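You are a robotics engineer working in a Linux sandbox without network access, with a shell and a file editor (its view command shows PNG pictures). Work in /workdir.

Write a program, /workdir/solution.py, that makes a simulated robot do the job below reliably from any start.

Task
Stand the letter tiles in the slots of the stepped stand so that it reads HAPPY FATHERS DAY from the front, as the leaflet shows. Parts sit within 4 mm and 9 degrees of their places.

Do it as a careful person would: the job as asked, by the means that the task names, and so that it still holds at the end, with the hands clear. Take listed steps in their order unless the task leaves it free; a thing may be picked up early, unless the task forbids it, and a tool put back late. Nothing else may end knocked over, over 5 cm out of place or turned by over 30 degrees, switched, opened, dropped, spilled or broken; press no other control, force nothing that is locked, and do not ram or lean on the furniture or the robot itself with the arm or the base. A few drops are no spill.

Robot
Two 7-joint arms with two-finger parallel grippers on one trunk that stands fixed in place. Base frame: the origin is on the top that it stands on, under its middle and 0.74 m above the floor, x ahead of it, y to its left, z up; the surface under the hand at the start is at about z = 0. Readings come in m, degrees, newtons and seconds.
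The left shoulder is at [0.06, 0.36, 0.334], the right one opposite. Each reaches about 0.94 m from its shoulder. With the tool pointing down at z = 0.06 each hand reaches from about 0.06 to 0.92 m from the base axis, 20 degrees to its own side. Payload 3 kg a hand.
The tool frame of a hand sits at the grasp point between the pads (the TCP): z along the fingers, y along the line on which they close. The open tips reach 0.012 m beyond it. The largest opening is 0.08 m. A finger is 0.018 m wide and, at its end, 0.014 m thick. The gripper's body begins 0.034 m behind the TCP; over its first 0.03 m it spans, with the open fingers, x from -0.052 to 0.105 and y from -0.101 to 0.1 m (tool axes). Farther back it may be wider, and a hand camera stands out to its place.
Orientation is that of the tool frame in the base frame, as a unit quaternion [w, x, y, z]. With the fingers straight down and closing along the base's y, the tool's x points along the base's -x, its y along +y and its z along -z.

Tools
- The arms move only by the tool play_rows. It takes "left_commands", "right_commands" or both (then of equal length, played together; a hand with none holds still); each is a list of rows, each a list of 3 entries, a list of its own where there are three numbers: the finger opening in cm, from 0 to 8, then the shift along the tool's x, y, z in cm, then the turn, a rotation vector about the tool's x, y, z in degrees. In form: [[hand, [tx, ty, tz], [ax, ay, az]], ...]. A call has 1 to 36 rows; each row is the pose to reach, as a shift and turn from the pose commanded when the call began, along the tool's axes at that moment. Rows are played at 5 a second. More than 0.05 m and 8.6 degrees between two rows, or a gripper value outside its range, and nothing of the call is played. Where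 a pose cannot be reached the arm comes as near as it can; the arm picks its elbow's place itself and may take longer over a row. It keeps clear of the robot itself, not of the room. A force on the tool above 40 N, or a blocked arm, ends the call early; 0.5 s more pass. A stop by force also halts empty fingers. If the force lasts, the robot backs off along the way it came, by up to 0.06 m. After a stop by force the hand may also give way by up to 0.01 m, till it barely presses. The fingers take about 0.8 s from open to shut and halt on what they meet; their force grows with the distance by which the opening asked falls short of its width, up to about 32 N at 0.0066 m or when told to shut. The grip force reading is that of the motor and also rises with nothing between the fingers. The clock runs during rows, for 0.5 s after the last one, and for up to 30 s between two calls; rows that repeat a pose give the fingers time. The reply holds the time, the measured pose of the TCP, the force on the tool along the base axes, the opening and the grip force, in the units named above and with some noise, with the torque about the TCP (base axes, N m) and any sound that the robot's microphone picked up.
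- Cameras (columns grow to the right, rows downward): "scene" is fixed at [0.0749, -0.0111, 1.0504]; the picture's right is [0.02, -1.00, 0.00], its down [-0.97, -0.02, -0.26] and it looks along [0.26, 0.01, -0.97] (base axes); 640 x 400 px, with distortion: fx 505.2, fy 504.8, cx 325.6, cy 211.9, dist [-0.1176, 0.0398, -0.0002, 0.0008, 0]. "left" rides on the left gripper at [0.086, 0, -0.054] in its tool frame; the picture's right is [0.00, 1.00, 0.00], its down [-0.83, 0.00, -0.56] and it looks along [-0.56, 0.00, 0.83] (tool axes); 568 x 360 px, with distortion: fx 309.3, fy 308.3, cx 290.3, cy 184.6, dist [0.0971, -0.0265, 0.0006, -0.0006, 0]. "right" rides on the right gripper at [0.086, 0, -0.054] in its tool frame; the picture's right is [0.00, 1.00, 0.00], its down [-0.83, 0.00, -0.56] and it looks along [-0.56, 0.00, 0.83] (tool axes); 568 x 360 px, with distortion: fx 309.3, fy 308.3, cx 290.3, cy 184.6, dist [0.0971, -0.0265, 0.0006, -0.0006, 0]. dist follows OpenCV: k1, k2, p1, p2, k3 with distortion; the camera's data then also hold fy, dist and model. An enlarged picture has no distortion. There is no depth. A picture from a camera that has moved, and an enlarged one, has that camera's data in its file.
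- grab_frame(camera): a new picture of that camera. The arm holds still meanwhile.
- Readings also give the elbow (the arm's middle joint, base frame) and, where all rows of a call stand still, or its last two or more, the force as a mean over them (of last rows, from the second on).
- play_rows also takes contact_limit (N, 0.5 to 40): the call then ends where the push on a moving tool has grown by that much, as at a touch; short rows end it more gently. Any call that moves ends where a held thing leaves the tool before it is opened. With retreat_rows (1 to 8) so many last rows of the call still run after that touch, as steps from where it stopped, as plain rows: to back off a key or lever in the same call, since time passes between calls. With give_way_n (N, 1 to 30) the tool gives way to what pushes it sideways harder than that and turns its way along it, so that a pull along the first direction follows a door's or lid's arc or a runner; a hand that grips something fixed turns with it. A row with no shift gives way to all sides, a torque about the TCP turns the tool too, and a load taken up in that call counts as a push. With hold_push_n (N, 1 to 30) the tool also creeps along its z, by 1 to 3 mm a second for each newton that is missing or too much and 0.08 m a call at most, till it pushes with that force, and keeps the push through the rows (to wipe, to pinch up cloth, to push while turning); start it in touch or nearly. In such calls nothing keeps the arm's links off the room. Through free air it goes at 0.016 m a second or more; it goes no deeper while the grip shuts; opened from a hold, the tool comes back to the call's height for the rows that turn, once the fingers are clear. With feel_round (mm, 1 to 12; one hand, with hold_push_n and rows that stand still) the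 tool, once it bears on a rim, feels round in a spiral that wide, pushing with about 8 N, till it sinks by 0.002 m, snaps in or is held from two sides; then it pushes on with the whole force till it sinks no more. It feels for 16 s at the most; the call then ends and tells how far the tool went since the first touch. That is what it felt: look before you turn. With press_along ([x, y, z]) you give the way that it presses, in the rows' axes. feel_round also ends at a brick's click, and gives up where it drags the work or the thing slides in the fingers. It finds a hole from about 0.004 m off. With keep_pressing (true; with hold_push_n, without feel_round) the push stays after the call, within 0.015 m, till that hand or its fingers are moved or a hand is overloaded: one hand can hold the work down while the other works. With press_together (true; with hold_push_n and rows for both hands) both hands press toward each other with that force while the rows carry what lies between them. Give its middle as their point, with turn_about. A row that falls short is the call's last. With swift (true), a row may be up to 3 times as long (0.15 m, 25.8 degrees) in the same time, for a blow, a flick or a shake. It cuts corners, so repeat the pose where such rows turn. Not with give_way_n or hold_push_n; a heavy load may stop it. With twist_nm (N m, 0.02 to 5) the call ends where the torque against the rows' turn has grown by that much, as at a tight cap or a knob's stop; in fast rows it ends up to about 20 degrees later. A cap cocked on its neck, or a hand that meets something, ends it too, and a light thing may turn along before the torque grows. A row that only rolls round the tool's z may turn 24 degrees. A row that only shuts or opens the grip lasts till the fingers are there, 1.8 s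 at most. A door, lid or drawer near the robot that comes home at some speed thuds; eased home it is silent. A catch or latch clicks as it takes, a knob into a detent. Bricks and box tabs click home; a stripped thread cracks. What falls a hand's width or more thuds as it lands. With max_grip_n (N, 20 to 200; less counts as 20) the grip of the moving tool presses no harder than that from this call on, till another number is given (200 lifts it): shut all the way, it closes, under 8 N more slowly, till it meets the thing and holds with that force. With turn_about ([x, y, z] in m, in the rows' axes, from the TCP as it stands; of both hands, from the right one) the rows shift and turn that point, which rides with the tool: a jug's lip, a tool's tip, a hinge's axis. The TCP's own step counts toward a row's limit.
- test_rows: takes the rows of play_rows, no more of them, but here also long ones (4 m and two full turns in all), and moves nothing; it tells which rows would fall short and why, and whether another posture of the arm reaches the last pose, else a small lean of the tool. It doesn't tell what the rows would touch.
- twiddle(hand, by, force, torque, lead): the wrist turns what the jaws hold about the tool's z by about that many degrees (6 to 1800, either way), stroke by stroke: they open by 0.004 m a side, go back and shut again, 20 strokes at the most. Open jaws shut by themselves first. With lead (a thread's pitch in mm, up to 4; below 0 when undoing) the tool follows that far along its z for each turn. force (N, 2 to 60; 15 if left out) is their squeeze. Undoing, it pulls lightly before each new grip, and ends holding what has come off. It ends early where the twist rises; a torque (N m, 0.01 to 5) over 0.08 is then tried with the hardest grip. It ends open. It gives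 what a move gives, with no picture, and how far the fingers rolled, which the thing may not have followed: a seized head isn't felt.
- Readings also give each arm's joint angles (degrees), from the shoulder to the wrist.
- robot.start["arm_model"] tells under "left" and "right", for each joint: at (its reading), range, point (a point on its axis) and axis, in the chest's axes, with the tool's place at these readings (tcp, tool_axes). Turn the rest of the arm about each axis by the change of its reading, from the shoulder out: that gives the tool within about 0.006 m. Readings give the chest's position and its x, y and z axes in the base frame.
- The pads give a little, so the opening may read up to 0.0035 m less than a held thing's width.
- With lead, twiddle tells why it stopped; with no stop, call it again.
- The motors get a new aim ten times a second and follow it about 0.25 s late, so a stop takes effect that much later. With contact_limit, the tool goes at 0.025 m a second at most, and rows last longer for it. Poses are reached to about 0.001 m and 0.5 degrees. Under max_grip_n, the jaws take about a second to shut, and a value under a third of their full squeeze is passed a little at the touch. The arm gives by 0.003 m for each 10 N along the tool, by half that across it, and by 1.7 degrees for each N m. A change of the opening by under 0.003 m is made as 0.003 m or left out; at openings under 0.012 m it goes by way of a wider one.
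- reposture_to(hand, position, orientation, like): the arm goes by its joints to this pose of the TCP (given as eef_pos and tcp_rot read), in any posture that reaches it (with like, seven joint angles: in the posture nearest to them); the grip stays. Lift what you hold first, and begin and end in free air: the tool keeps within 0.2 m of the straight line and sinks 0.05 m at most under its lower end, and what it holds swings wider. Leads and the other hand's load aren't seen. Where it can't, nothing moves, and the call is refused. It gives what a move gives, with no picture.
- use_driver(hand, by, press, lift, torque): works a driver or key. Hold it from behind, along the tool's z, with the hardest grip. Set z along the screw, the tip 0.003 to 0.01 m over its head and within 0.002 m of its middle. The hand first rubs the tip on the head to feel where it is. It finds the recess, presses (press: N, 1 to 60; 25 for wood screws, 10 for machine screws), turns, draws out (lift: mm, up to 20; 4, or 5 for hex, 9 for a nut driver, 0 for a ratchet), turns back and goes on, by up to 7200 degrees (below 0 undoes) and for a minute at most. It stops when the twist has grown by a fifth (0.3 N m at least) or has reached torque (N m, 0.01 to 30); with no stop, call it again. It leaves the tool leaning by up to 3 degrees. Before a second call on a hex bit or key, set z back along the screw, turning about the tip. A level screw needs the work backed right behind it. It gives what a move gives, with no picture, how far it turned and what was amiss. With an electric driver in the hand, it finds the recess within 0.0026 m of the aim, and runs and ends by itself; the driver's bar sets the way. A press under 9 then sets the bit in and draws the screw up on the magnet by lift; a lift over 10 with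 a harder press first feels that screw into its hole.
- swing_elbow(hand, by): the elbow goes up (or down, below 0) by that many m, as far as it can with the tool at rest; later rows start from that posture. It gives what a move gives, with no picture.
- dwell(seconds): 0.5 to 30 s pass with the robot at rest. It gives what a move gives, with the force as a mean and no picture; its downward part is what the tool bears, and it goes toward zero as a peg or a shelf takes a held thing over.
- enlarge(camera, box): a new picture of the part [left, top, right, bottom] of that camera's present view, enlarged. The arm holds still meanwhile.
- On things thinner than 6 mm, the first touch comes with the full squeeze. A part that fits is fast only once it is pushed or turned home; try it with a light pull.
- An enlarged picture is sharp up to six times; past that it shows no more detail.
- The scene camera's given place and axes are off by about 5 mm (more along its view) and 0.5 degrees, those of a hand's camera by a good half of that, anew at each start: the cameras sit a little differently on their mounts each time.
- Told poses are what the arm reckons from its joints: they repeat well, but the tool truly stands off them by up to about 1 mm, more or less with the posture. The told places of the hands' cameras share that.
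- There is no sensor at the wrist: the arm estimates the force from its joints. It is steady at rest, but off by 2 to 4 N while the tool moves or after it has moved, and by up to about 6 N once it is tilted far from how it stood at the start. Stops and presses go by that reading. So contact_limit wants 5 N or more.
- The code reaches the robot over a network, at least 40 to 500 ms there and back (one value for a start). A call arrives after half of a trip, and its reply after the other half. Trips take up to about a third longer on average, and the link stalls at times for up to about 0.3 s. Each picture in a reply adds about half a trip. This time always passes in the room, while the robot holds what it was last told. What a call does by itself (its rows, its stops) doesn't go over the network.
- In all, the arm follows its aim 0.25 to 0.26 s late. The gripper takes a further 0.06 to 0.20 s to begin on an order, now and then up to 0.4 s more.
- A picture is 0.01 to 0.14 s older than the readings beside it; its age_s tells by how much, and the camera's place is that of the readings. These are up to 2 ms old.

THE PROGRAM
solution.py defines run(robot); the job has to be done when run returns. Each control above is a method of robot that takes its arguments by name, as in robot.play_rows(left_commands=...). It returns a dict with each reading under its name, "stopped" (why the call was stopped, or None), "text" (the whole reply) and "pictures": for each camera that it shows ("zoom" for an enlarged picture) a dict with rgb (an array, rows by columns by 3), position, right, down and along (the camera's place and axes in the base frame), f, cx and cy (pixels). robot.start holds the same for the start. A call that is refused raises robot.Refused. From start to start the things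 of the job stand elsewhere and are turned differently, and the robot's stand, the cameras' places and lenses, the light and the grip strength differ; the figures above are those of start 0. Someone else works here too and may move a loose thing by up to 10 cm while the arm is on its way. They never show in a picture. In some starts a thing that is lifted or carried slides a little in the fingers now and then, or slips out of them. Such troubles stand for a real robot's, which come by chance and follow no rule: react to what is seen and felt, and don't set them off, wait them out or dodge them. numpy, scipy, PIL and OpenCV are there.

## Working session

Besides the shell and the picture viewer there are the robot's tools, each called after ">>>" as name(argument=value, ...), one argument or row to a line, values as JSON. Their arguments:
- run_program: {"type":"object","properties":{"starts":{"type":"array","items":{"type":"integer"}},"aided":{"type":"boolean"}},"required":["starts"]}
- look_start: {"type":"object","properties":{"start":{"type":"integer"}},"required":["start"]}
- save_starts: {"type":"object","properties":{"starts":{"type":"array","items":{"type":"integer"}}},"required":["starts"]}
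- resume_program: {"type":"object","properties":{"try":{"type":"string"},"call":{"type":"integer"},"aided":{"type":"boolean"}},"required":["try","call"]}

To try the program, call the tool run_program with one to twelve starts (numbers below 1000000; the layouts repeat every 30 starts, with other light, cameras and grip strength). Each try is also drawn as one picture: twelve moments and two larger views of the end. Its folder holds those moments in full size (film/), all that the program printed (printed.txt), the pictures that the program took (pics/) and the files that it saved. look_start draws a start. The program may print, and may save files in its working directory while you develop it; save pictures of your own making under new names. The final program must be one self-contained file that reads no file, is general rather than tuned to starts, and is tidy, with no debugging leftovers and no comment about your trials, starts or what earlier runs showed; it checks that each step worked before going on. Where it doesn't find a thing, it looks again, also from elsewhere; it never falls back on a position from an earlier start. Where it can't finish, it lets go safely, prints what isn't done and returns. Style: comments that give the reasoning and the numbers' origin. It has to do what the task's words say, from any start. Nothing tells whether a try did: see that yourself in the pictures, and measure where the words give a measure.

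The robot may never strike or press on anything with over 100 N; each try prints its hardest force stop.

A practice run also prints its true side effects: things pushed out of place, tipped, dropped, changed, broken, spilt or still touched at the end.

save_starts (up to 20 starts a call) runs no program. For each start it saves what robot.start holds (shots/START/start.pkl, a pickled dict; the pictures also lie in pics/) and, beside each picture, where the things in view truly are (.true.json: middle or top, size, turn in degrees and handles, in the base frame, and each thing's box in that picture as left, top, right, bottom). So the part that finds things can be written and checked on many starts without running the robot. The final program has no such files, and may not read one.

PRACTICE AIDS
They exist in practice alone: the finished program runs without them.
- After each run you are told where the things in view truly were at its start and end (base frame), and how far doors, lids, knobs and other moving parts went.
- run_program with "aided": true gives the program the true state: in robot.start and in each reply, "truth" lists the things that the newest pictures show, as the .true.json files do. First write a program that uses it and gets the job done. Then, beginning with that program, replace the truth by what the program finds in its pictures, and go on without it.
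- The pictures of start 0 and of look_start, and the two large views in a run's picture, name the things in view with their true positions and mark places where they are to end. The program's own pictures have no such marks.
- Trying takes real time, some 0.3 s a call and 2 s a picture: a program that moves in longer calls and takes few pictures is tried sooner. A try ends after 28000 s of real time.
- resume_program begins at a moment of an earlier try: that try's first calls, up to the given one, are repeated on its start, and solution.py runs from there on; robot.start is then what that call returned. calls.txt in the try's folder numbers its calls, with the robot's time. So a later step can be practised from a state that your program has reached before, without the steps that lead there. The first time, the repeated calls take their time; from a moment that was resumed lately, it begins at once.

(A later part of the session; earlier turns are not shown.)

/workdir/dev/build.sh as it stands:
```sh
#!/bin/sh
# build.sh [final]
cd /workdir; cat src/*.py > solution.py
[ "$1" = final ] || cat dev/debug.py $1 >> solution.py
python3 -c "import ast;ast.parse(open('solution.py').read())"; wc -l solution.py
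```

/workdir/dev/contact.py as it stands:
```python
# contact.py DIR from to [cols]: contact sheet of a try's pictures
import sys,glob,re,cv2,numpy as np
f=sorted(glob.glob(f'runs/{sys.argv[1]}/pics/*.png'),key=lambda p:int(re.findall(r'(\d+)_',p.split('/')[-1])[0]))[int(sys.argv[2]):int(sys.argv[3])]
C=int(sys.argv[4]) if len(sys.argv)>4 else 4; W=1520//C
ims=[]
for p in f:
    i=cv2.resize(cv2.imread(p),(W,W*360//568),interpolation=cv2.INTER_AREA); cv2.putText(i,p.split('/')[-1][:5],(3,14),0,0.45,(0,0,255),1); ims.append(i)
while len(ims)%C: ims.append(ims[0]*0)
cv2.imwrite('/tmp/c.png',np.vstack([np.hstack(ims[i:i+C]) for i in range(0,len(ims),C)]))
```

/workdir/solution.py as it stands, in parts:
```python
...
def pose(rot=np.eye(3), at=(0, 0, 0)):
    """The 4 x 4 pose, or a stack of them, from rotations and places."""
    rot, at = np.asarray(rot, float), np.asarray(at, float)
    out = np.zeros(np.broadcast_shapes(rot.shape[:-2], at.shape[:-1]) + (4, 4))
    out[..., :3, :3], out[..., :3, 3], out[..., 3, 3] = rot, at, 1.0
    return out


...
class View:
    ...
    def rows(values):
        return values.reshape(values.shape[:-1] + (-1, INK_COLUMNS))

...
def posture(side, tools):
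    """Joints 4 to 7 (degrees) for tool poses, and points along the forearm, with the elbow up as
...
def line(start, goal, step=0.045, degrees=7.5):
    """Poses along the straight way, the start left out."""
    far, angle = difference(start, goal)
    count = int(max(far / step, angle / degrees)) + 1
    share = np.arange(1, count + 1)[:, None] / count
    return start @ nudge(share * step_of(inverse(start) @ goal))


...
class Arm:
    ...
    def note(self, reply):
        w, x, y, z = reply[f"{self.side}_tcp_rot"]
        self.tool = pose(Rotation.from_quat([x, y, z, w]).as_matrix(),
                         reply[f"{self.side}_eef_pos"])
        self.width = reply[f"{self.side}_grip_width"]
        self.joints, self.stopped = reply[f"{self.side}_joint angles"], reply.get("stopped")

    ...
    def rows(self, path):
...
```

```bash
cd /workdir && grep grab_frame runs/035_start233/calls.txt | awk '{printf "%d:%s/%ds ", NR, $1, $2} END{print ""}' | cut -c1-6000; ls runs/035_start233/pics | head -8; ls runs/035_start233/pics | tail -4; grep -c . runs/035_start233/calls.txt; awk '{print $4}' runs/035_start233/calls.txt | sort | uniq -c; awk 'NF>4' runs/035_start233/calls.txt | head -20
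```

```text
1:8/11s 2:11/16s 3:14/20s 4:20/28s 5:23/33s 6:26/38s 7:29/43s 8:32/46s 9:41/61s 10:44/66s 11:47/69s 12:50/74s 13:53/79s 14:56/85s 15:59/89s 16:72/132s 17:79/147s 18:82/154s 19:86/161s 20:90/169s 21:96/177s 22:103/193s 23:106/200s 24:111/208s 25:118/222s 26:125/238s 27:128/245s 28:132/252s 29:139/265s 30:151/284s 31:158/301s 32:161/308s 33:165/315s 34:171/323s 35:178/338s 36:181/345s 37:185/351s 38:188/356s 39:194/363s 40:201/380s 41:204/389s 42:209/397s 43:215/406s 44:222/421s 45:225/431s 46:229/437s 47:235/446s 48:242/461s 49:245/470s 50:249/477s 51:256/491s 52:263/506s 53:266/515s 54:270/522s 55:277/536s 56:289/554s 57:296/569s 58:299/579s 59:303/585s 60:306/590s 61:312/600s 62:319/616s 63:322/625s 64:326/631s 65:329/636s 66:335/646s 67:342/663s 68:345/672s 69:350/680s 70:356/689s 71:362/698s 72:369/713s 73:373/726s 74:377/733s 75:389/752s 76:396/767s 77:400/781s 78:404/787s 79:417/820s 80:433/849s 81:436/856s 82:440/864s 83:443/871s 84:449/884s 85:452/886s 86:471/933s 87:481/954s 88:484/961s 89:489/970s 90:496/993s 91:505/1010s 92:513/1027s 93:529/1062s 94:539/1082s 95:542/1089s 96:547/1098s 97:556/1125s 98:564/1140s 99:571/1158s 100:587/1195s 101:597/1216s 102:600/1221s 103:603/1225s 104:606/1233s 105:611/1242s 106:619/1269s 107:627/1285s 108:638/1304s 109:657/1342s 110:667/1361s 111:670/1369s 112:675/1378s 113:684/1404s 114:692/1419s 115:700/1440s 116:716/1477s 117:726/1497s 118:729/1504s 119:734/1513s 120:741/1540s 121:751/1559s 122:759/1574s 123:774/1607s 124:784/1628s 125:787/1636s 126:792/1645s 127:799/1673s 128:808/1690s 129:816/1707s 130:822/1719s 131:825/1723s 132:837/1752s 133:847/1772s 134:850/1780s 135:855/1788s 136:862/1820s 137:868/1836s 138:875/1853s 139:891/1895s 140:901/1916s 141:904/1924s 142:909/1933s 143:916/1966s 144:923/1983s 145:932/2000s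 146:948/2057s 147:954/2073s 148:957/2082s 149:962/2091s 150:969/2121s 151:975/2135s 152:983/2152s 153:990/2169s 154:993/2174s 155:1004/2209s 156:1015/2229s 157:1018/2238s 158:1023/2247s 159:1030/2275s 160:1039/2293s 161:1047/2309s 162:1064/2356s 163:1074/2377s 164:1077/2385s 165:1082/2393s 166:1090/2425s 167:1097/2443s 168:1106/2461s 
000_left.json
000_left.png
000_right.json
000_right.png
000_scene.json
000_scene.png
009_right.json
009_right.png
988_left.json
988_left.png
997_left.json
997_left.png
9426
    168 grab_frame
    907 play_rows
     31 reposture_to
   8320 test_rows
```

```bash
cd /workdir && python3 dev/contact.py 035_start233 80 104 4
```

```text
(no output)
```

View /tmp/c.png

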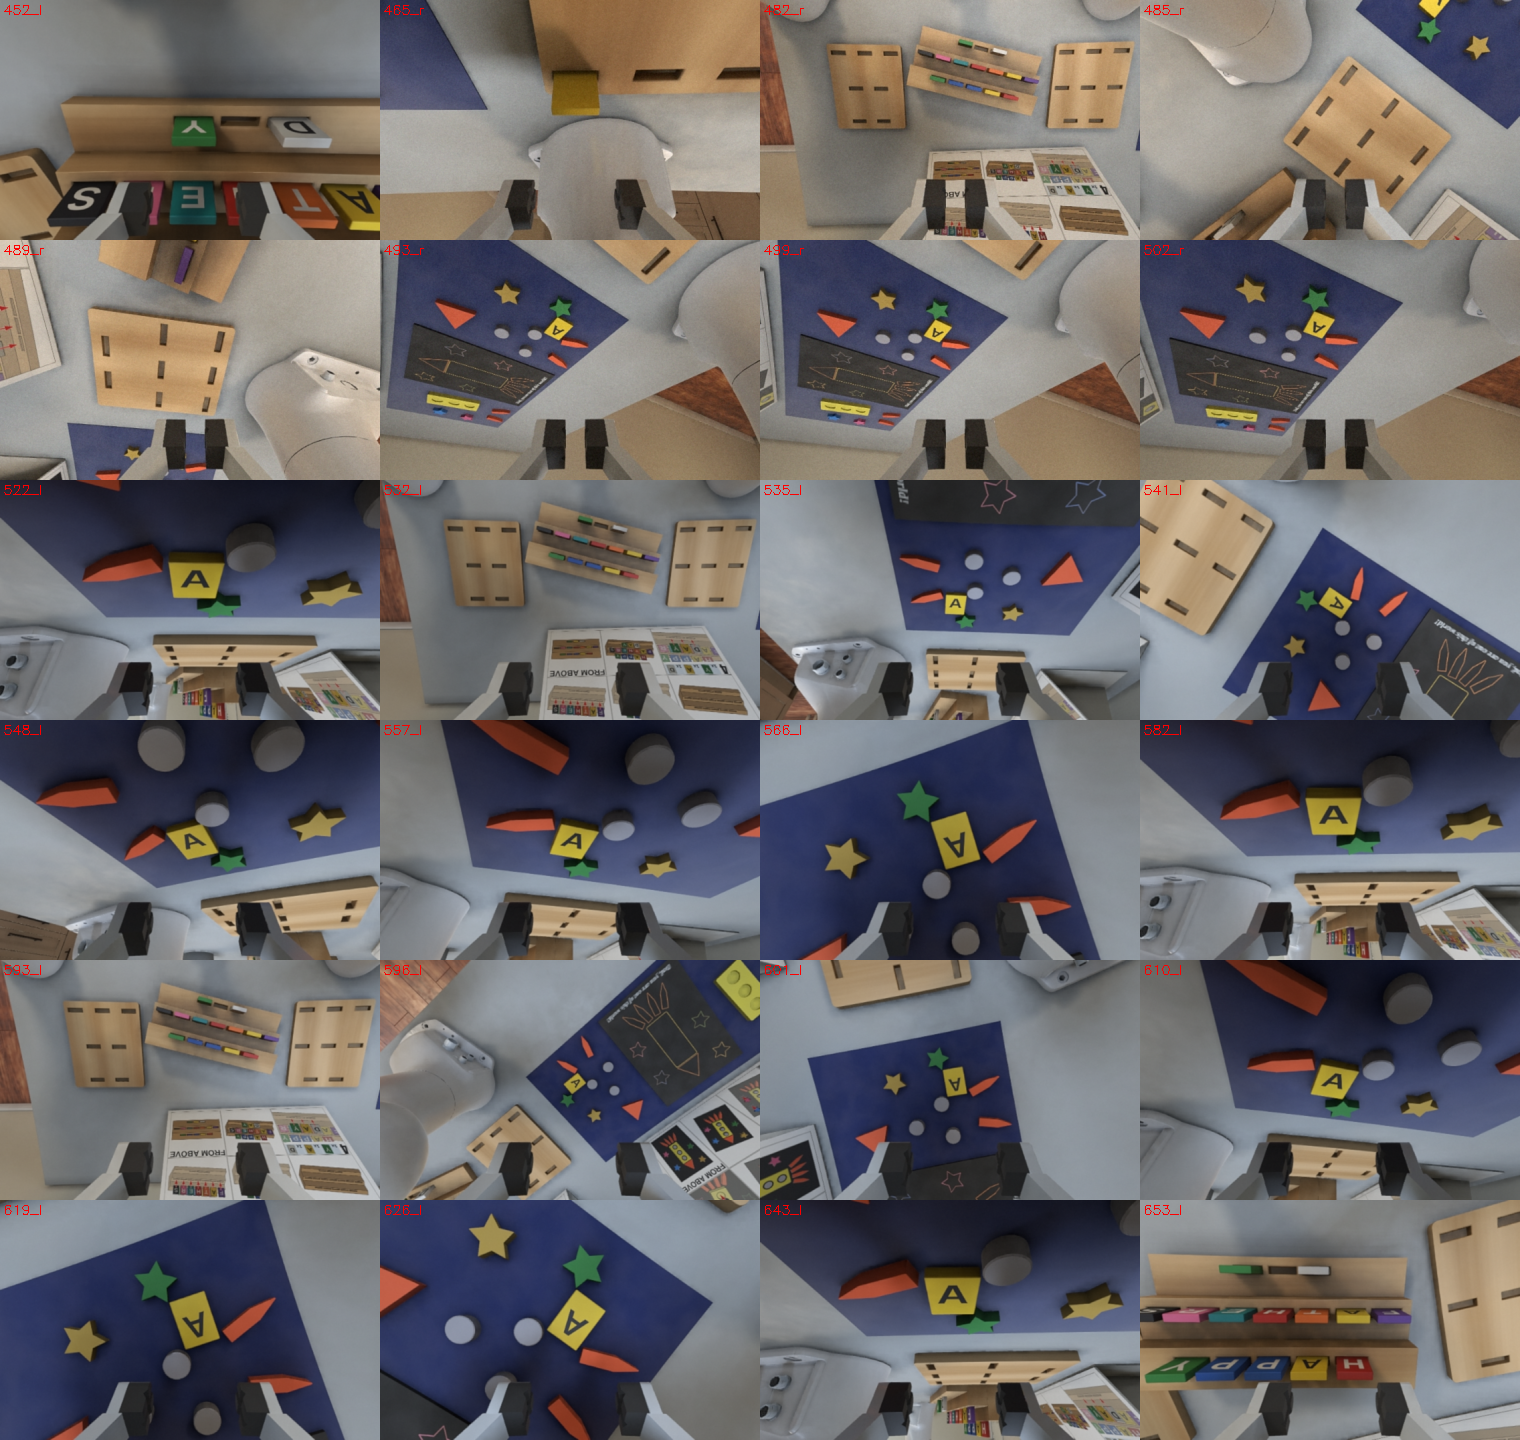

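```bash
cd /workdir && python3 dev/contact.py 035_start233 146 171 5; awk '$1>=1040 && $1<=1180 {printf "%s:%s:%s ", $1, int($2), substr($4,1,4)}' runs/035_start233/calls.txt; echo; ls runs/035_start233/film; cat src/40_room.py | sed -n 95,160p
```

```text
1040:2294:test 1041:2295:test 1042:2295:test 1043:2299:play 1044:2300:test 1045:2304:play 1046:2308:play 1047:2309:grab 1048:2328:test 1049:2333:play 1050:2336:repo 1051:2337:test 1052:2337:test 1053:2338:test 1054:2338:test 1055:2338:test 1056:2339:test 1057:2339:test 1058:2340:test 1059:2340:test 1060:2345:play 1061:2348:play 1062:2353:play 1063:2356:play 1064:2356:grab 1065:2362:play 1066:2364:play 1067:2366:play 1068:2367:test 1069:2367:test 1070:2372:play 1071:2374:play 1072:2375:test 1073:2376:play 1074:2377:grab 1075:2381:test 1076:2384:play 1077:2385:grab 1078:2385:test 1079:2389:play 1080:2389:test 1081:2393:play 1082:2393:grab 1083:2410:test 1084:2414:play 1085:2414:test 1086:2414:test 1087:2419:play 1088:2423:play 1089:2425:play 1090:2425:grab 1091:2426:test 1092:2431:play 1093:2433:repo 1094:2434:test 1095:2438:play 1096:2442:play 1097:2443:grab 1098:2443:test 1099:2447:play 1100:2448:test 1101:2448:test 1102:2448:test 1103:2455:play 1104:2456:play 1105:2460:play 1106:2461:grab 1107:2480:test 1108:2481:test 1109:2481:test 1110:2487:play 1111:2501:test 1112:2501:test 1113:2502:test 1114:2502:test 1115:2503:test 1116:2503:test 1117:2503:test 1118:2504:test 1119:2504:test 1120:2505:test 1121:2505:test 1122:2506:test 1123:2506:test 1124:2506:test 1125:2507:test 1126:2507:test 1127:2508:test 1128:2508:test 1129:2509:test 1130:2509:test 1131:2511:play 1132:2511:test 1133:2511:test 1134:2512:test 1135:2512:test 1136:2513:test 1137:2513:test 1138:2514:test 1139:2514:test 1140:2514:test 1141:2515:test 1142:2515:test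 1143:2516:test 1144:2516:test 1145:2516:test 1146:2517:test 1147:2517:test 1148:2518:test 1149:2518:test 1150:2519:test 1151:2519:test 1152:2520:play 1153:2521:test 1154:2521:test 1155:2521:test 1156:2522:test 1157:2522:test 1158:2523:test 1159:2523:test 1160:2523:test 1161:2524:test 1162:2524:test 1163:2525:test 1164:2525:test 1165:2526:test 1166:2526:test 1167:2526:test 1168:2527:test 1169:2527:test 1170:2528:test 1171:2528:test 1172:2528:test 1173:2530:play 1174:2530:test 1175:2531:test 1176:2531:test 1177:2531:test 1178:2532:test 1179:2532:test 1180:2533:test 
00_0s.png
01_127s.png
02_263s.png
03_632s.png
04_1072s.png
05_1631s.png
06_2239s.png
07_3047s.png
08_3741s.png
09_4594s.png
10_5360s.png
11_6528s.png
    """The two boards: rectangles of wood, with none round them, apart from the stand."""
    known = STAND_BOXES.moved(stand) + view.hand
    racks = Boxes()
    inside = grid(np.linspace(-0.97, 0.97, 9), np.linspace(-0.97, 0.97, 9), [1.0])
    rim = inside[abs(inside[:, :2]).max(1) > 0.9] * [1.07, 1.07, 1]
    for _ in range(2):
        is_wood = blur(wood(view) * view.valid * np.isinf(view.depth(known + racks)), 1.5)

        def score(frames):
            return (view.at(is_wood, apply(frames, inside * RACK)).mean(1)
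                    - 0.5 * view.at(is_wood, apply(frames, rim * RACK)).mean(1))

        seeds = level_poses(np.arange(0.15, 0.6, 0.02), np.arange(-0.5, 0.5, 0.02),
                            np.arange(0, 180, 15), RACK[2])
        frame, value = climb(score, seeds, level_doubt(0.01, 5), keep=10, rounds=20)
        if value > 0.5:
            racks += Boxes(frame, RACK)
    return racks


def busy(view):
    """From 0 on smooth surfaces and soft shadows to 1 at print and edges."""
    light = view.tones.mean(2)
    return ramp(abs(blur(light, 0.7) - blur(light, 2.5)), 0.025, 0.06)


def find_leaflet(views, known):
    """The leaflet is a leaning sheet full of print, with a white margin that is brighter than
    the table beside it. None if its edges aren't found."""
    half, height, lean = SHEET
    outline = np.array(edge((-1.2 * half, 0, 0), (1.2 * half, 0, 0), 30, (0, 0, 1))
                       + edge((-half, 0, 0), (-half, 0, 0.6 * height), 12, (1, 0, 0))
                       + edge((half, 0, 0), (half, 0, 0.6 * height), 12, (-1, 0, 0)))
    printed = grid(np.linspace(-0.19, 0.19, 12), [0], np.linspace(0.02, 0.2, 5))
    maps = []
    for view in views:
        free = cv2.erode(np.isinf(view.depth(known + view.hand)) * 1.0, np.ones((7, 7)))
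        free *= view.valid
        maps.append((view, np.dstack([view.tones.mean(2), free]),
                     cv2.morphologyEx(busy(view), cv2.MORPH_CLOSE, np.ones((25, 25))) * free))

    def score(frames):
        total = 0
        for view, light, is_print in maps:
            paper, table = (view.at(light, apply(frames, outline[:, :3] + way * outline[:, 6:9]))
                            for way in (0.004, -0.005))
            in_view = paper[..., 1] * table[..., 1] > 0.99
            step = np.clip((paper - table)[..., 0], -0.1, 0.25) * in_view
            total += 4 * step.mean(1) + view.at(is_print, apply(frames, printed)).mean(1)
        return total

    seeds = level_poses(np.arange(0.35, 0.7, 0.007), np.arange(-0.3, 0.3, 0.014),
                        np.arange(-130, -45, 4)) @ pose(turn("x", -lean))
    rough, _ = climb(score, seeds, level_doubt(0.008, 3), rounds=20)
    frame, share, _ = fit(views, lambda eye: outline, rough, level_doubt(0.005, 2),
                          lambda frame: known, reaches=(0.004, 0.003))
    sheet = Boxes.spanning((-half, half, 0, 0.004, 0, height))
    return sheet.moved(frame) if share > 0.4 else None


def bare_spots(view, known, across):
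    """Places on the table, between two values of y, with nothing but smooth grey within 2 cm."""
    grey = (np.ptp(view.tones, axis=2) < 0.25) & (busy(view) < 0.5) & np.isinf(view.depth(known))
    spots = grid(np.arange(0.16, 0.6, 0.02), np.arange(*across, 0.02), [0.0])
    round_about = grid(*[np.linspace(-0.02, 0.02, 7)] * 2, [0.0])
    return spots[view.at(grey * view.valid, spots[:, None] + round_about).mean(1) > 0.98]
```

```bash
cd /workdir && cat src/20_geometry.py; sed -n 1,110p src/30_views.py
```

```text
# ------------------------------------------------------------------------------------ geometry

UP = np.array([0.0, 0.0, 1.0])
CORNERS = np.array(list(itertools.product((-1.0, 1.0), repeat=3)))


def pose(rot=np.eye(3), at=(0, 0, 0)):
    """The 4 x 4 pose, or a stack of them, from rotations and places."""
    rot, at = np.asarray(rot, float), np.asarray(at, float)
    out = np.zeros(np.broadcast_shapes(rot.shape[:-2], at.shape[:-1]) + (4, 4))
    out[..., :3, :3], out[..., :3, 3], out[..., 3, 3] = rot, at, 1.0
    return out


def turn(axis, degrees):
    """The rotation about "x", "y" or "z" by an angle, or a stack of them."""
    way = np.eye(3)["xyz".index(axis)]
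    return Rotation.from_rotvec(np.multiply.outer(np.radians(degrees), way)).as_matrix()


def nudge(step):
    """The pose for a shift (first three numbers) and a rotation vector (last three)."""
    return pose(Rotation.from_rotvec(step[..., 3:]).as_matrix(), step[..., :3])


def step_of(frame):
    """The reverse of nudge."""
    return np.r_[frame[:3, 3], Rotation.from_matrix(frame[:3, :3]).as_rotvec()]


def apply(frame, points):
    return points @ np.swapaxes(frame[..., :3, :3], -1, -2) + frame[..., None, :3, 3]


def inverse(frame):
    return np.linalg.inv(frame)


def raised(frame, height):
    return pose(at=np.multiply.outer(height, UP)) @ frame


def difference(a, b):
    """The distance and the angle (degrees) between two poses."""
    angle = Rotation.from_matrix(a[:3, :3].T @ b[:3, :3]).magnitude()
    return np.linalg.norm(a[:3, 3] - b[:3, 3]), np.degrees(angle)


def squared(frame, way=UP):
    """The pose turned as little as may be to have one of its axes along that way."""
    axes = np.r_[frame[:3, :3].T, -frame[:3, :3].T]
    tip = Rotation.align_vectors(way, axes[(axes @ way).argmax()])[0]
    return pose(tip.as_matrix() @ frame[:3, :3], frame[:3, 3])


def yaw_of(way):
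    return np.degrees(np.arctan2(way[1], way[0]))


def pointing_down(yaw, lean=0.0):
    """Tool axes with the fingers down. At yaw 0 the camera is on the robot's side and looks
    ahead; a positive lean lifts the camera's side."""
    return turn("z", yaw) @ np.diag([-1.0, 1.0, -1.0]) @ turn("y", lean)


class Boxes:
    """Oriented boxes: all that the program knows of solid things is kept in this form."""

    def __init__(self, frames=(), halves=()):
        self.frames = np.array(frames, float).reshape(-1, 4, 4)
        self.halves = np.array(halves, float).reshape(-1, 3)

    @classmethod
    def spanning(cls, *spans):
        """Boxes along the axes, each given as (x0, x1, y0, y1, z0, z1)."""
        spans = np.array(spans, float).reshape(-1, 3, 2)
        return cls(pose(at=spans.mean(2)), abs(spans[..., 1] - spans[..., 0]) / 2)

    @classmethod
    def post(cls, x, y, radius, height):
        """An upright cylinder, taken as a prism of twelve sides."""
        return cls(pose(turn("z", np.arange(0, 180, 30)), (x, y, height / 2)),
                   [(radius, np.tan(np.pi / 12) * radius, height / 2)] * 6)

    def __add__(self, other):
        return Boxes(np.concatenate([self.frames, other.frames]),
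                     np.concatenate([self.halves, other.halves]))

    def moved(self, frame):
        return Boxes(frame @ self.frames, self.halves)

    def corners(self):
        return apply(self.frames, CORNERS * self.halves[:, None]).reshape(-1, 3)

    def distance(self, points):
        """From each point to the nearest box; below 0 inside."""
        best = np.full(points.shape[:-1], np.inf)
        for frame, half in zip(self.frames, self.halves):
            out = abs((points - frame[:3, 3]) @ frame[:3, :3]) - half
            best = np.minimum(best, np.linalg.norm(np.maximum(out, 0), axis=-1)
                              + np.minimum(out.max(-1), 0))
        return best

    def first_hit(self, eye, points):
        """The share of the way from the eye to each point at which a box is met (inf: none)."""
        best = np.full(points.shape[:-1], np.inf)
        for frame, half in zip(self.frames, self.halves):
            start, way = (eye - frame[:3, 3]) @ frame[:3, :3], (points - eye) @ frame[:3, :3]
            way = np.where(abs(way) < 1e-9, 1e-9, way)
            a, b = (-half - start) / way, (half - start) / way
            enter, leave = np.minimum(a, b).max(-1), np.maximum(a, b).min(-1)
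            best = np.where((enter < leave) & (enter > 0), np.minimum(best, enter), best)
        return best

    def gap(self, frames, others, enough=0.02):
        """The least gap to the other boxes, up to `enough`, with these boxes moved to each of
        the frames. The separating axis test gives it; it never overrates a gap."""
        middles, radii = apply(frames, self.frames[:, :3, 3]), np.linalg.norm(self.halves, axis=1)
        best = np.full(len(frames), enough)
        for frame, half in zip(others.frames, others.halves):
            which, box = np.nonzero(Boxes(frame, half).distance(middles) - radii < best[:, None])
            local = inverse(frame) @ frames[which] @ self.frames[box]
            rot, at = local[:, :3, :3], local[:, :3, 3]
            rough = (abs(at) - (abs(rot) * self.halves[box, None]).sum(2) - half).max(1)
            close = rough < best[which]
            which, box, rot, at, rough = (a[close] for a in (which, box, rot, at, rough))
            own = np.swapaxes(rot, 1, 2)
            crossed = np.cross(own[:, :, None], np.eye(3)).reshape(-1, 9, 3)
            axes = np.concatenate([own, crossed], 1)
            size = np.linalg.norm(axes, axis=2)
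            apart = (abs(axes @ at[..., None])[..., 0] - abs(axes) @ half
                     - (abs(axes @ rot) * self.halves[box, None]).sum(2))
            apart = np.where(size > 1e-3, apart / np.maximum(size, 1e-3), -1.0).max(1)
            np.minimum.at(best, which, np.maximum(apart, rough))
        return best


STAND_BOXES = Boxes.spanning(*[(-STEP[0], STEP[0], y - STEP[1], y + STEP[1], 0, top)
                               for y, top in zip(STEP_Y, STEP_TOP)])
TABLE = Boxes.spanning((-0.3, 0.9, -0.9, 0.9, -0.1, 0))
SHOULDER = np.array([0.06, 0.36, 0.334])        # the left one
MAST = Boxes.post(0, 0, 0.052, 0.045) + Boxes.spanning((-0.1, 0.045, -0.037, 0.037, 0, 1.0))
# The robot keeps its hands 105 mm from the axes of its arms' feet, and 90 mm from the slimmer
# columns over them.
ROBOT = sum((Boxes.post(SHOULDER[0], side * SHOULDER[1], *size)
             for side in (-1, 1) for size in ((0.106, 0.2), (0.092, 0.42))), MAST)
SLOTS = [(row, place) for row, word in enumerate(WORDS) for place in range(len(word))]


def letter_of(slot):
    return WORDS[slot[0]][slot[1]]


def mouth(slot):
    """The middle of a slot's opening, in the stand's axes."""
    row, place = slot
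    return np.array([(place - (len(WORDS[row]) - 1) / 2) * SLOT_PITCH, SLOT_Y[row], STEP_TOP[row]])


def seat(slot):
    """The pose of a tile that is home in the slot, in the stand's axes."""
    return pose(at=mouth(slot) + UP * (TILE[2] - SLOT_DEPTH))

# ------------------------------------------------------------------- pictures and fitting poses


class Camera:
    """What is learnt about one hand camera: its true seat on the hand and its colour cast."""

    def __init__(self):
        self.mount, self.cast = np.eye(4), None


class View:
    """One picture, freed of lens distortion, with the boxes of the hand that took it."""

    def __init__(self, picture, camera, hand):
        self.camera, self.hand = camera, hand
        self.told = pose(np.c_[picture["right"], picture["down"], picture["along"]],
                         picture["position"])
        self.focal = np.array([picture["f"], picture.get("fy", picture["f"])])
        self.middle = np.array([picture["cx"], picture["cy"]])
        lens = np.eye(3)
        lens[:2, :2], lens[:2, 2] = np.diag(self.focal), self.middle
        self.size = np.array(picture["rgb"].shape[1::-1])
        source = np.dstack(cv2.initUndistortRectifyMap(
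            lens, np.array(picture.get("dist", np.zeros(5))), None, lens, tuple(self.size),
            cv2.CV_32FC1))
        self.rgb = cv2.remap(picture["rgb"].astype(np.float32), source, None, cv2.INTER_CUBIC,
                             borderMode=cv2.BORDER_REPLICATE).clip(0, 255)
        self.valid = ((source > 2) & (source < self.size - 3)).all(2).astype(np.float32)
        if camera.cast is None:         # most of its first picture is the grey table
            tones = np.log(blur(self.rgb, 2) + 1).reshape(-1, 3)
            camera.cast = np.median(tones - tones[:, 1:2], 0)

    @property
    def frame(self):
        return self.told @ self.camera.mount

    @property
    def eye(self):
        return self.frame[:3, 3]

    def project(self, points, frame=None):
        frame = self.frame if frame is None else frame
        local = (points - frame[:3, 3]) @ frame[:3, :3]
        return local[..., :2] / np.maximum(local[..., 2:], 1e-3) * self.focal + self.middle

    def at(self, image, points):
        return sample(image, self.project(points))

    def sees(self, points, solids):
        """Whether points are in the picture, with nothing more than 1 mm in front of them."""
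        way = np.linalg.norm(points - self.eye, axis=-1)
        free = (solids + self.hand).first_hit(self.eye, points) * way > way - 0.001
        return free & (self.at(self.valid, points) > 0.99)

    def depth(self, solids):
        """For each pixel, the distance along the camera's axis to the nearest of the solids."""
        frame, depth = self.frame, np.full(self.rgb.shape[:2], np.inf, np.float32)
        for box, half in zip(solids.frames, solids.halves):
            corners = self.project(apply(box, CORNERS * half))
            low = np.clip(corners.min(0), 0, self.size).astype(int)
            high = np.clip(corners.max(0) + 2, 0, self.size).astype(int)
            pixels = np.dstack(np.meshgrid(*map(np.arange, low, high)))
            rays = np.dstack([(pixels - self.middle) / self.focal, np.ones(pixels.shape[:2])])
            part = depth[low[1]:high[1], low[0]:high[0]]
            part[:] = np.minimum(part, Boxes(box, half).first_hit(self.eye, apply(frame, rays)))
        return depth

    def tones(self):
        """Logarithms of the colours without the cast: their differences don't depend on shade.
        The 10 grey levels that are added keep the noise of dark pixels small."""
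        return np.log(blur(self.rgb, 0.7) * np.exp(-self.camera.cast).astype(np.float32) + 10)

    @property
    def hue(self):
        return self.tones[..., ::2] - self.tones[..., 1:2]

    def lines(self):
        """The edges in the picture, each as a vector at twice the angle of its normal, so that
        it doesn't matter which side is brighter. All but the faintest get the length 1."""
        slopes = [cv2.Sobel(blur(self.tones, 0.6), -1, *way) / 8 for way in ((1, 0), (0, 1))]
        doubled = ((slopes[0] + 1j * slopes[1]) ** 2).mean(2)
        doubled /= cv2.dilate(abs(doubled), np.ones((5, 5))) + 0.012 ** 2
        return blur(np.dstack([doubled.real, doubled.imag]) * self.valid[..., None], 0.6) * 1.3


def blur(image, sigma):
    return cv2.GaussianBlur(image.astype(np.float32), (0, 0), sigma)


def ramp(value, low, high):
    return np.clip((value - low) / (high - low), 0, 1)


def sample(image, pixels):
    """The image between its pixels; 0 outside it. OpenCV wants the places as a small table."""
    flat = np.clip(pixels, -1e4, 1e4).astype(np.float32).reshape(-1, 2)
    table = np.concatenate([flat, np.zeros((2048 - len(flat) % 2048, 2), np.float32)])
    values = cv2.remap(image.astype(np.float32, copy=False), table.reshape(-1, 2048, 2), None,
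                       cv2.INTER_LINEAR)
    values = values.reshape((-1,) + image.shape[2:])[:len(flat)]
    return values.reshape(pixels.shape[:-1] + image.shape[2:])


def grid(*axes):
    return np.stack(np.meshgrid(*axes, indexing="ij"), -1).reshape(-1, len(axes))
```

```bash
cd /workdir && cat > dev/x_diag.py <<'EOF'

def run(robot):
    np.set_printoptions(precision=3, suppress=True, linewidth=200)
    print(robot.start["text"][:1500])
    a = Arm(robot, "left"); a.opening = round(a.width, 3)
    print(a.tool, a.joints, posture("left", a.tool[None])[0].T)
    for d in ((0,0,.05),(0.05,0,0),(0,-.05,0),(0,.05,0),(-.05,0,0),(0,0,.2)):
        print(d, robot.test_rows(**a.rows(line(a.aim, pose(at=d) @ a.aim)))["text"][:500])
    for by in (0.1, 0.3, 0.3):
        r = robot.swing_elbow(hand="left", by=by); a.note(r); print(r["text"][:900]); print(a.joints, r["left_elbow"])
    for d in ((0,0,.05),(0.05,0,0),(0,-.05,0),(0,.05,0),(-.05,0,0),(0,0,.2)):
        print(d, robot.test_rows(**a.rows(line(a.aim, pose(at=d) @ a.aim)))["text"][:500])
EOF
sh dev/build.sh final && cat dev/x_diag.py >> solution.py
```

```text
1960 solution.py
```

>>> resume_program(
  try="035_start233",
  call=1110,
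  aided=true,
)

```text
start 233: the program ran to its end; ended at 2496 s after 15 calls; force stops 0; side effects: none; picture: runs/036_start233/film.png
truly, at the start (base frame, m): letter stand middle [0.241, 0.05, 0.039], turned -104.0 degrees; letter tile middle [0.2, 0.268, 0.027], turned -90.0 degrees; letter tile middle [0.285, -0.251, 0.027], turned -90.0 degrees; letter tile middle [0.37, 0.361, 0.027], turned -90.0 degrees; letter tile middle [0.2, -0.22, 0.027], turned -90.0 degrees; letter tile middle [0.2, 0.33, 0.027], turned -90.0 degrees; letter tile middle [0.2, -0.158, 0.027], turned -90.0 degrees; letter tile middle [0.285, 0.268, 0.027], turned -90.0 degrees; letter tile middle [0.285, -0.189, 0.027], turned -90.0 degrees; letter tile middle [0.285, 0.33, 0.027], turned -90.0 degrees; letter tile middle [0.37, -0.189, 0.027], turned -90.0 degrees; letter tile middle [0.285, 0.392, 0.027], turned -90.0 degrees; letter tile middle [0.2, -0.282, 0.027], turned -90.0 degrees; letter tile middle [0.37, 0.299, 0.027], turned -90.0 degrees; letter tile middle [0.2, 0.392, 0.027], turned -90.0 degrees; letter tile middle [0.37, -0.251, 0.027], turned -90.0 degrees
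truly, at the end (base frame, m): letter stand middle [0.241, 0.05, 0.039], turned -104.0 degrees; letter tile middle [0.298, 0.118, 0.089], turned -105.0 degrees; letter tile middle [0.288, 0.079, 0.089], turned -104.0 degrees; letter tile middle [0.278, 0.04, 0.089], turned -104.0 degrees; letter tile middle [0.268, 0.001, 0.089], turned -104.0 degrees; letter tile middle [0.259, -0.037, 0.089], turned -104.0 degrees; letter tile middle [0.263, 0.167, 0.061], turned -104.0 degrees; letter tile middle [0.214, -0.026, 0.061], turned -105.0 degrees; letter tile middle [0.204, -0.065, 0.061], turned -104.0 degrees; leaflet middle [0.548, 0.141, 0.133], turned -88.0 degrees
1.5, 169.4, 54.0, 117.7, -4.5] [0.0469, 0.0337, 0.357]
clock: 2492.0
left_eef_pos: [0.27, 0.3739, 0.2961]
left_tcp_rot: [-0.034, -0.511, 0.847, -0.139]
left_contact_force: [-1.7, -2.4, -0.8]
left_torque: [0.1, -0.12, 0.06]
left_grip_width: 0.0541
left_grip_force: 0.0
left_joint angles: [-78.0, -97.0, 41.5, 169.4, 54.0, 117.7, -4.5]
left_elbow: [0.0469, 0.0337, 0.357]
left hand out of reach, approached as far as the arm can: row 1
right_eef_pos: [0.3004, -0.3583, 0.7504]
right_tcp_rot: [-0.001, 0.002, 1.0, -0.001]
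right_contact_force: [-1.1, 0.0, -2.3]
right_torque: [-0.05, -0.22, 0.12]
right_grip_width: 0.0099
right_grip_force: 0.1
right_joint angles: [40.5, -33.5, -15.9, 80.0, -11.8, 131.9, 19.4]
right_elbow: [-0.008, -0.4469, 0.6409]
chest position: [-0.0001, 0.0, 0.3338]
chest axes: [[1.0, 0.0, 0.0], [0.0, 1.0, 0.0], [0.0, 0.0, 1.0]]
head pan, tilt: [1.5, 61.1]
[-78.0, -97.0, 41.5, 169.4, 54.0, 117.7, -4.5] [0.0469, 0.0337, 0.357]
clock: 2493.2
left_eef_pos: [0.27, 0.3739, 0.2961]
left_tcp_rot: [-0.034, -0.511, 0.847, -0.139]
left_contact_force: [-1.7, -2.5, -0.9]
left_torque: [0.1, -0.13, 0.06]
left_grip_width: 0.0541
left_grip_force: 0.0
left_joint angles: [-78.0, -97.0, 41.5, 169.4, 54.0, 117.7, -4.5]
left_elbow: [0.0469, 0.0337, 0.357]
left hand out of reach, approached as far as the arm can: row 1
right_eef_pos: [0.3004, -0.3583, 0.7504]
right_tcp_rot: [-0.001, 0.002, 1.0, -0.001]
right_contact_force: [-1.1, 0.0, -2.2]
right_torque: [-0.05, -0.23, 0.12]
right_grip_width: 0.0099
right_grip_force: 0.0
right_joint angles: [40.5, -33.5, -15.9, 80.0, -11.8, 131.9, 19.4]
right_elbow: [-0.008, -0.4469, 0.6409]
chest position: [-0.0001, 0.0, 0.3338]
chest axes: [[1.0, 0.0, 0.0], [0.0, 1.0, 0.0], [0.0, 0.0, 1.0]]
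head pan, tilt: [1.5, 61.1]
[-78.0, -97.0, 41.5, 169.4, 54.0, 117.7, -4.5] [0.0469, 0.0337, 0.357]
(0, 0, 0.05) every row is in reach
(0.05, 0, 0) every row is in reach
(0, -0.05, 0) left hand would fall short: row 1, 2 (row 1: the arm would meet the robot's body; short by 0.025 m and 0.0 degrees; no clear posture reaches the last pose from here; it does with the tool turned by [-13.0, 7.0, -3.0] degrees about the base axes)
(0, 0.05, 0) every row is in reach
(-0.05, 0, 0) left hand would fall short: row 1, 2 (row 1: the arm would meet the robot's body; short by 0.024 m and 0.0 degrees; no clear posture reaches the last pose from here; it does with the tool turned by [-13.0, 7.0, -3.0] degrees about the base axes)
(0, 0, 0.2) every row is in reach
```

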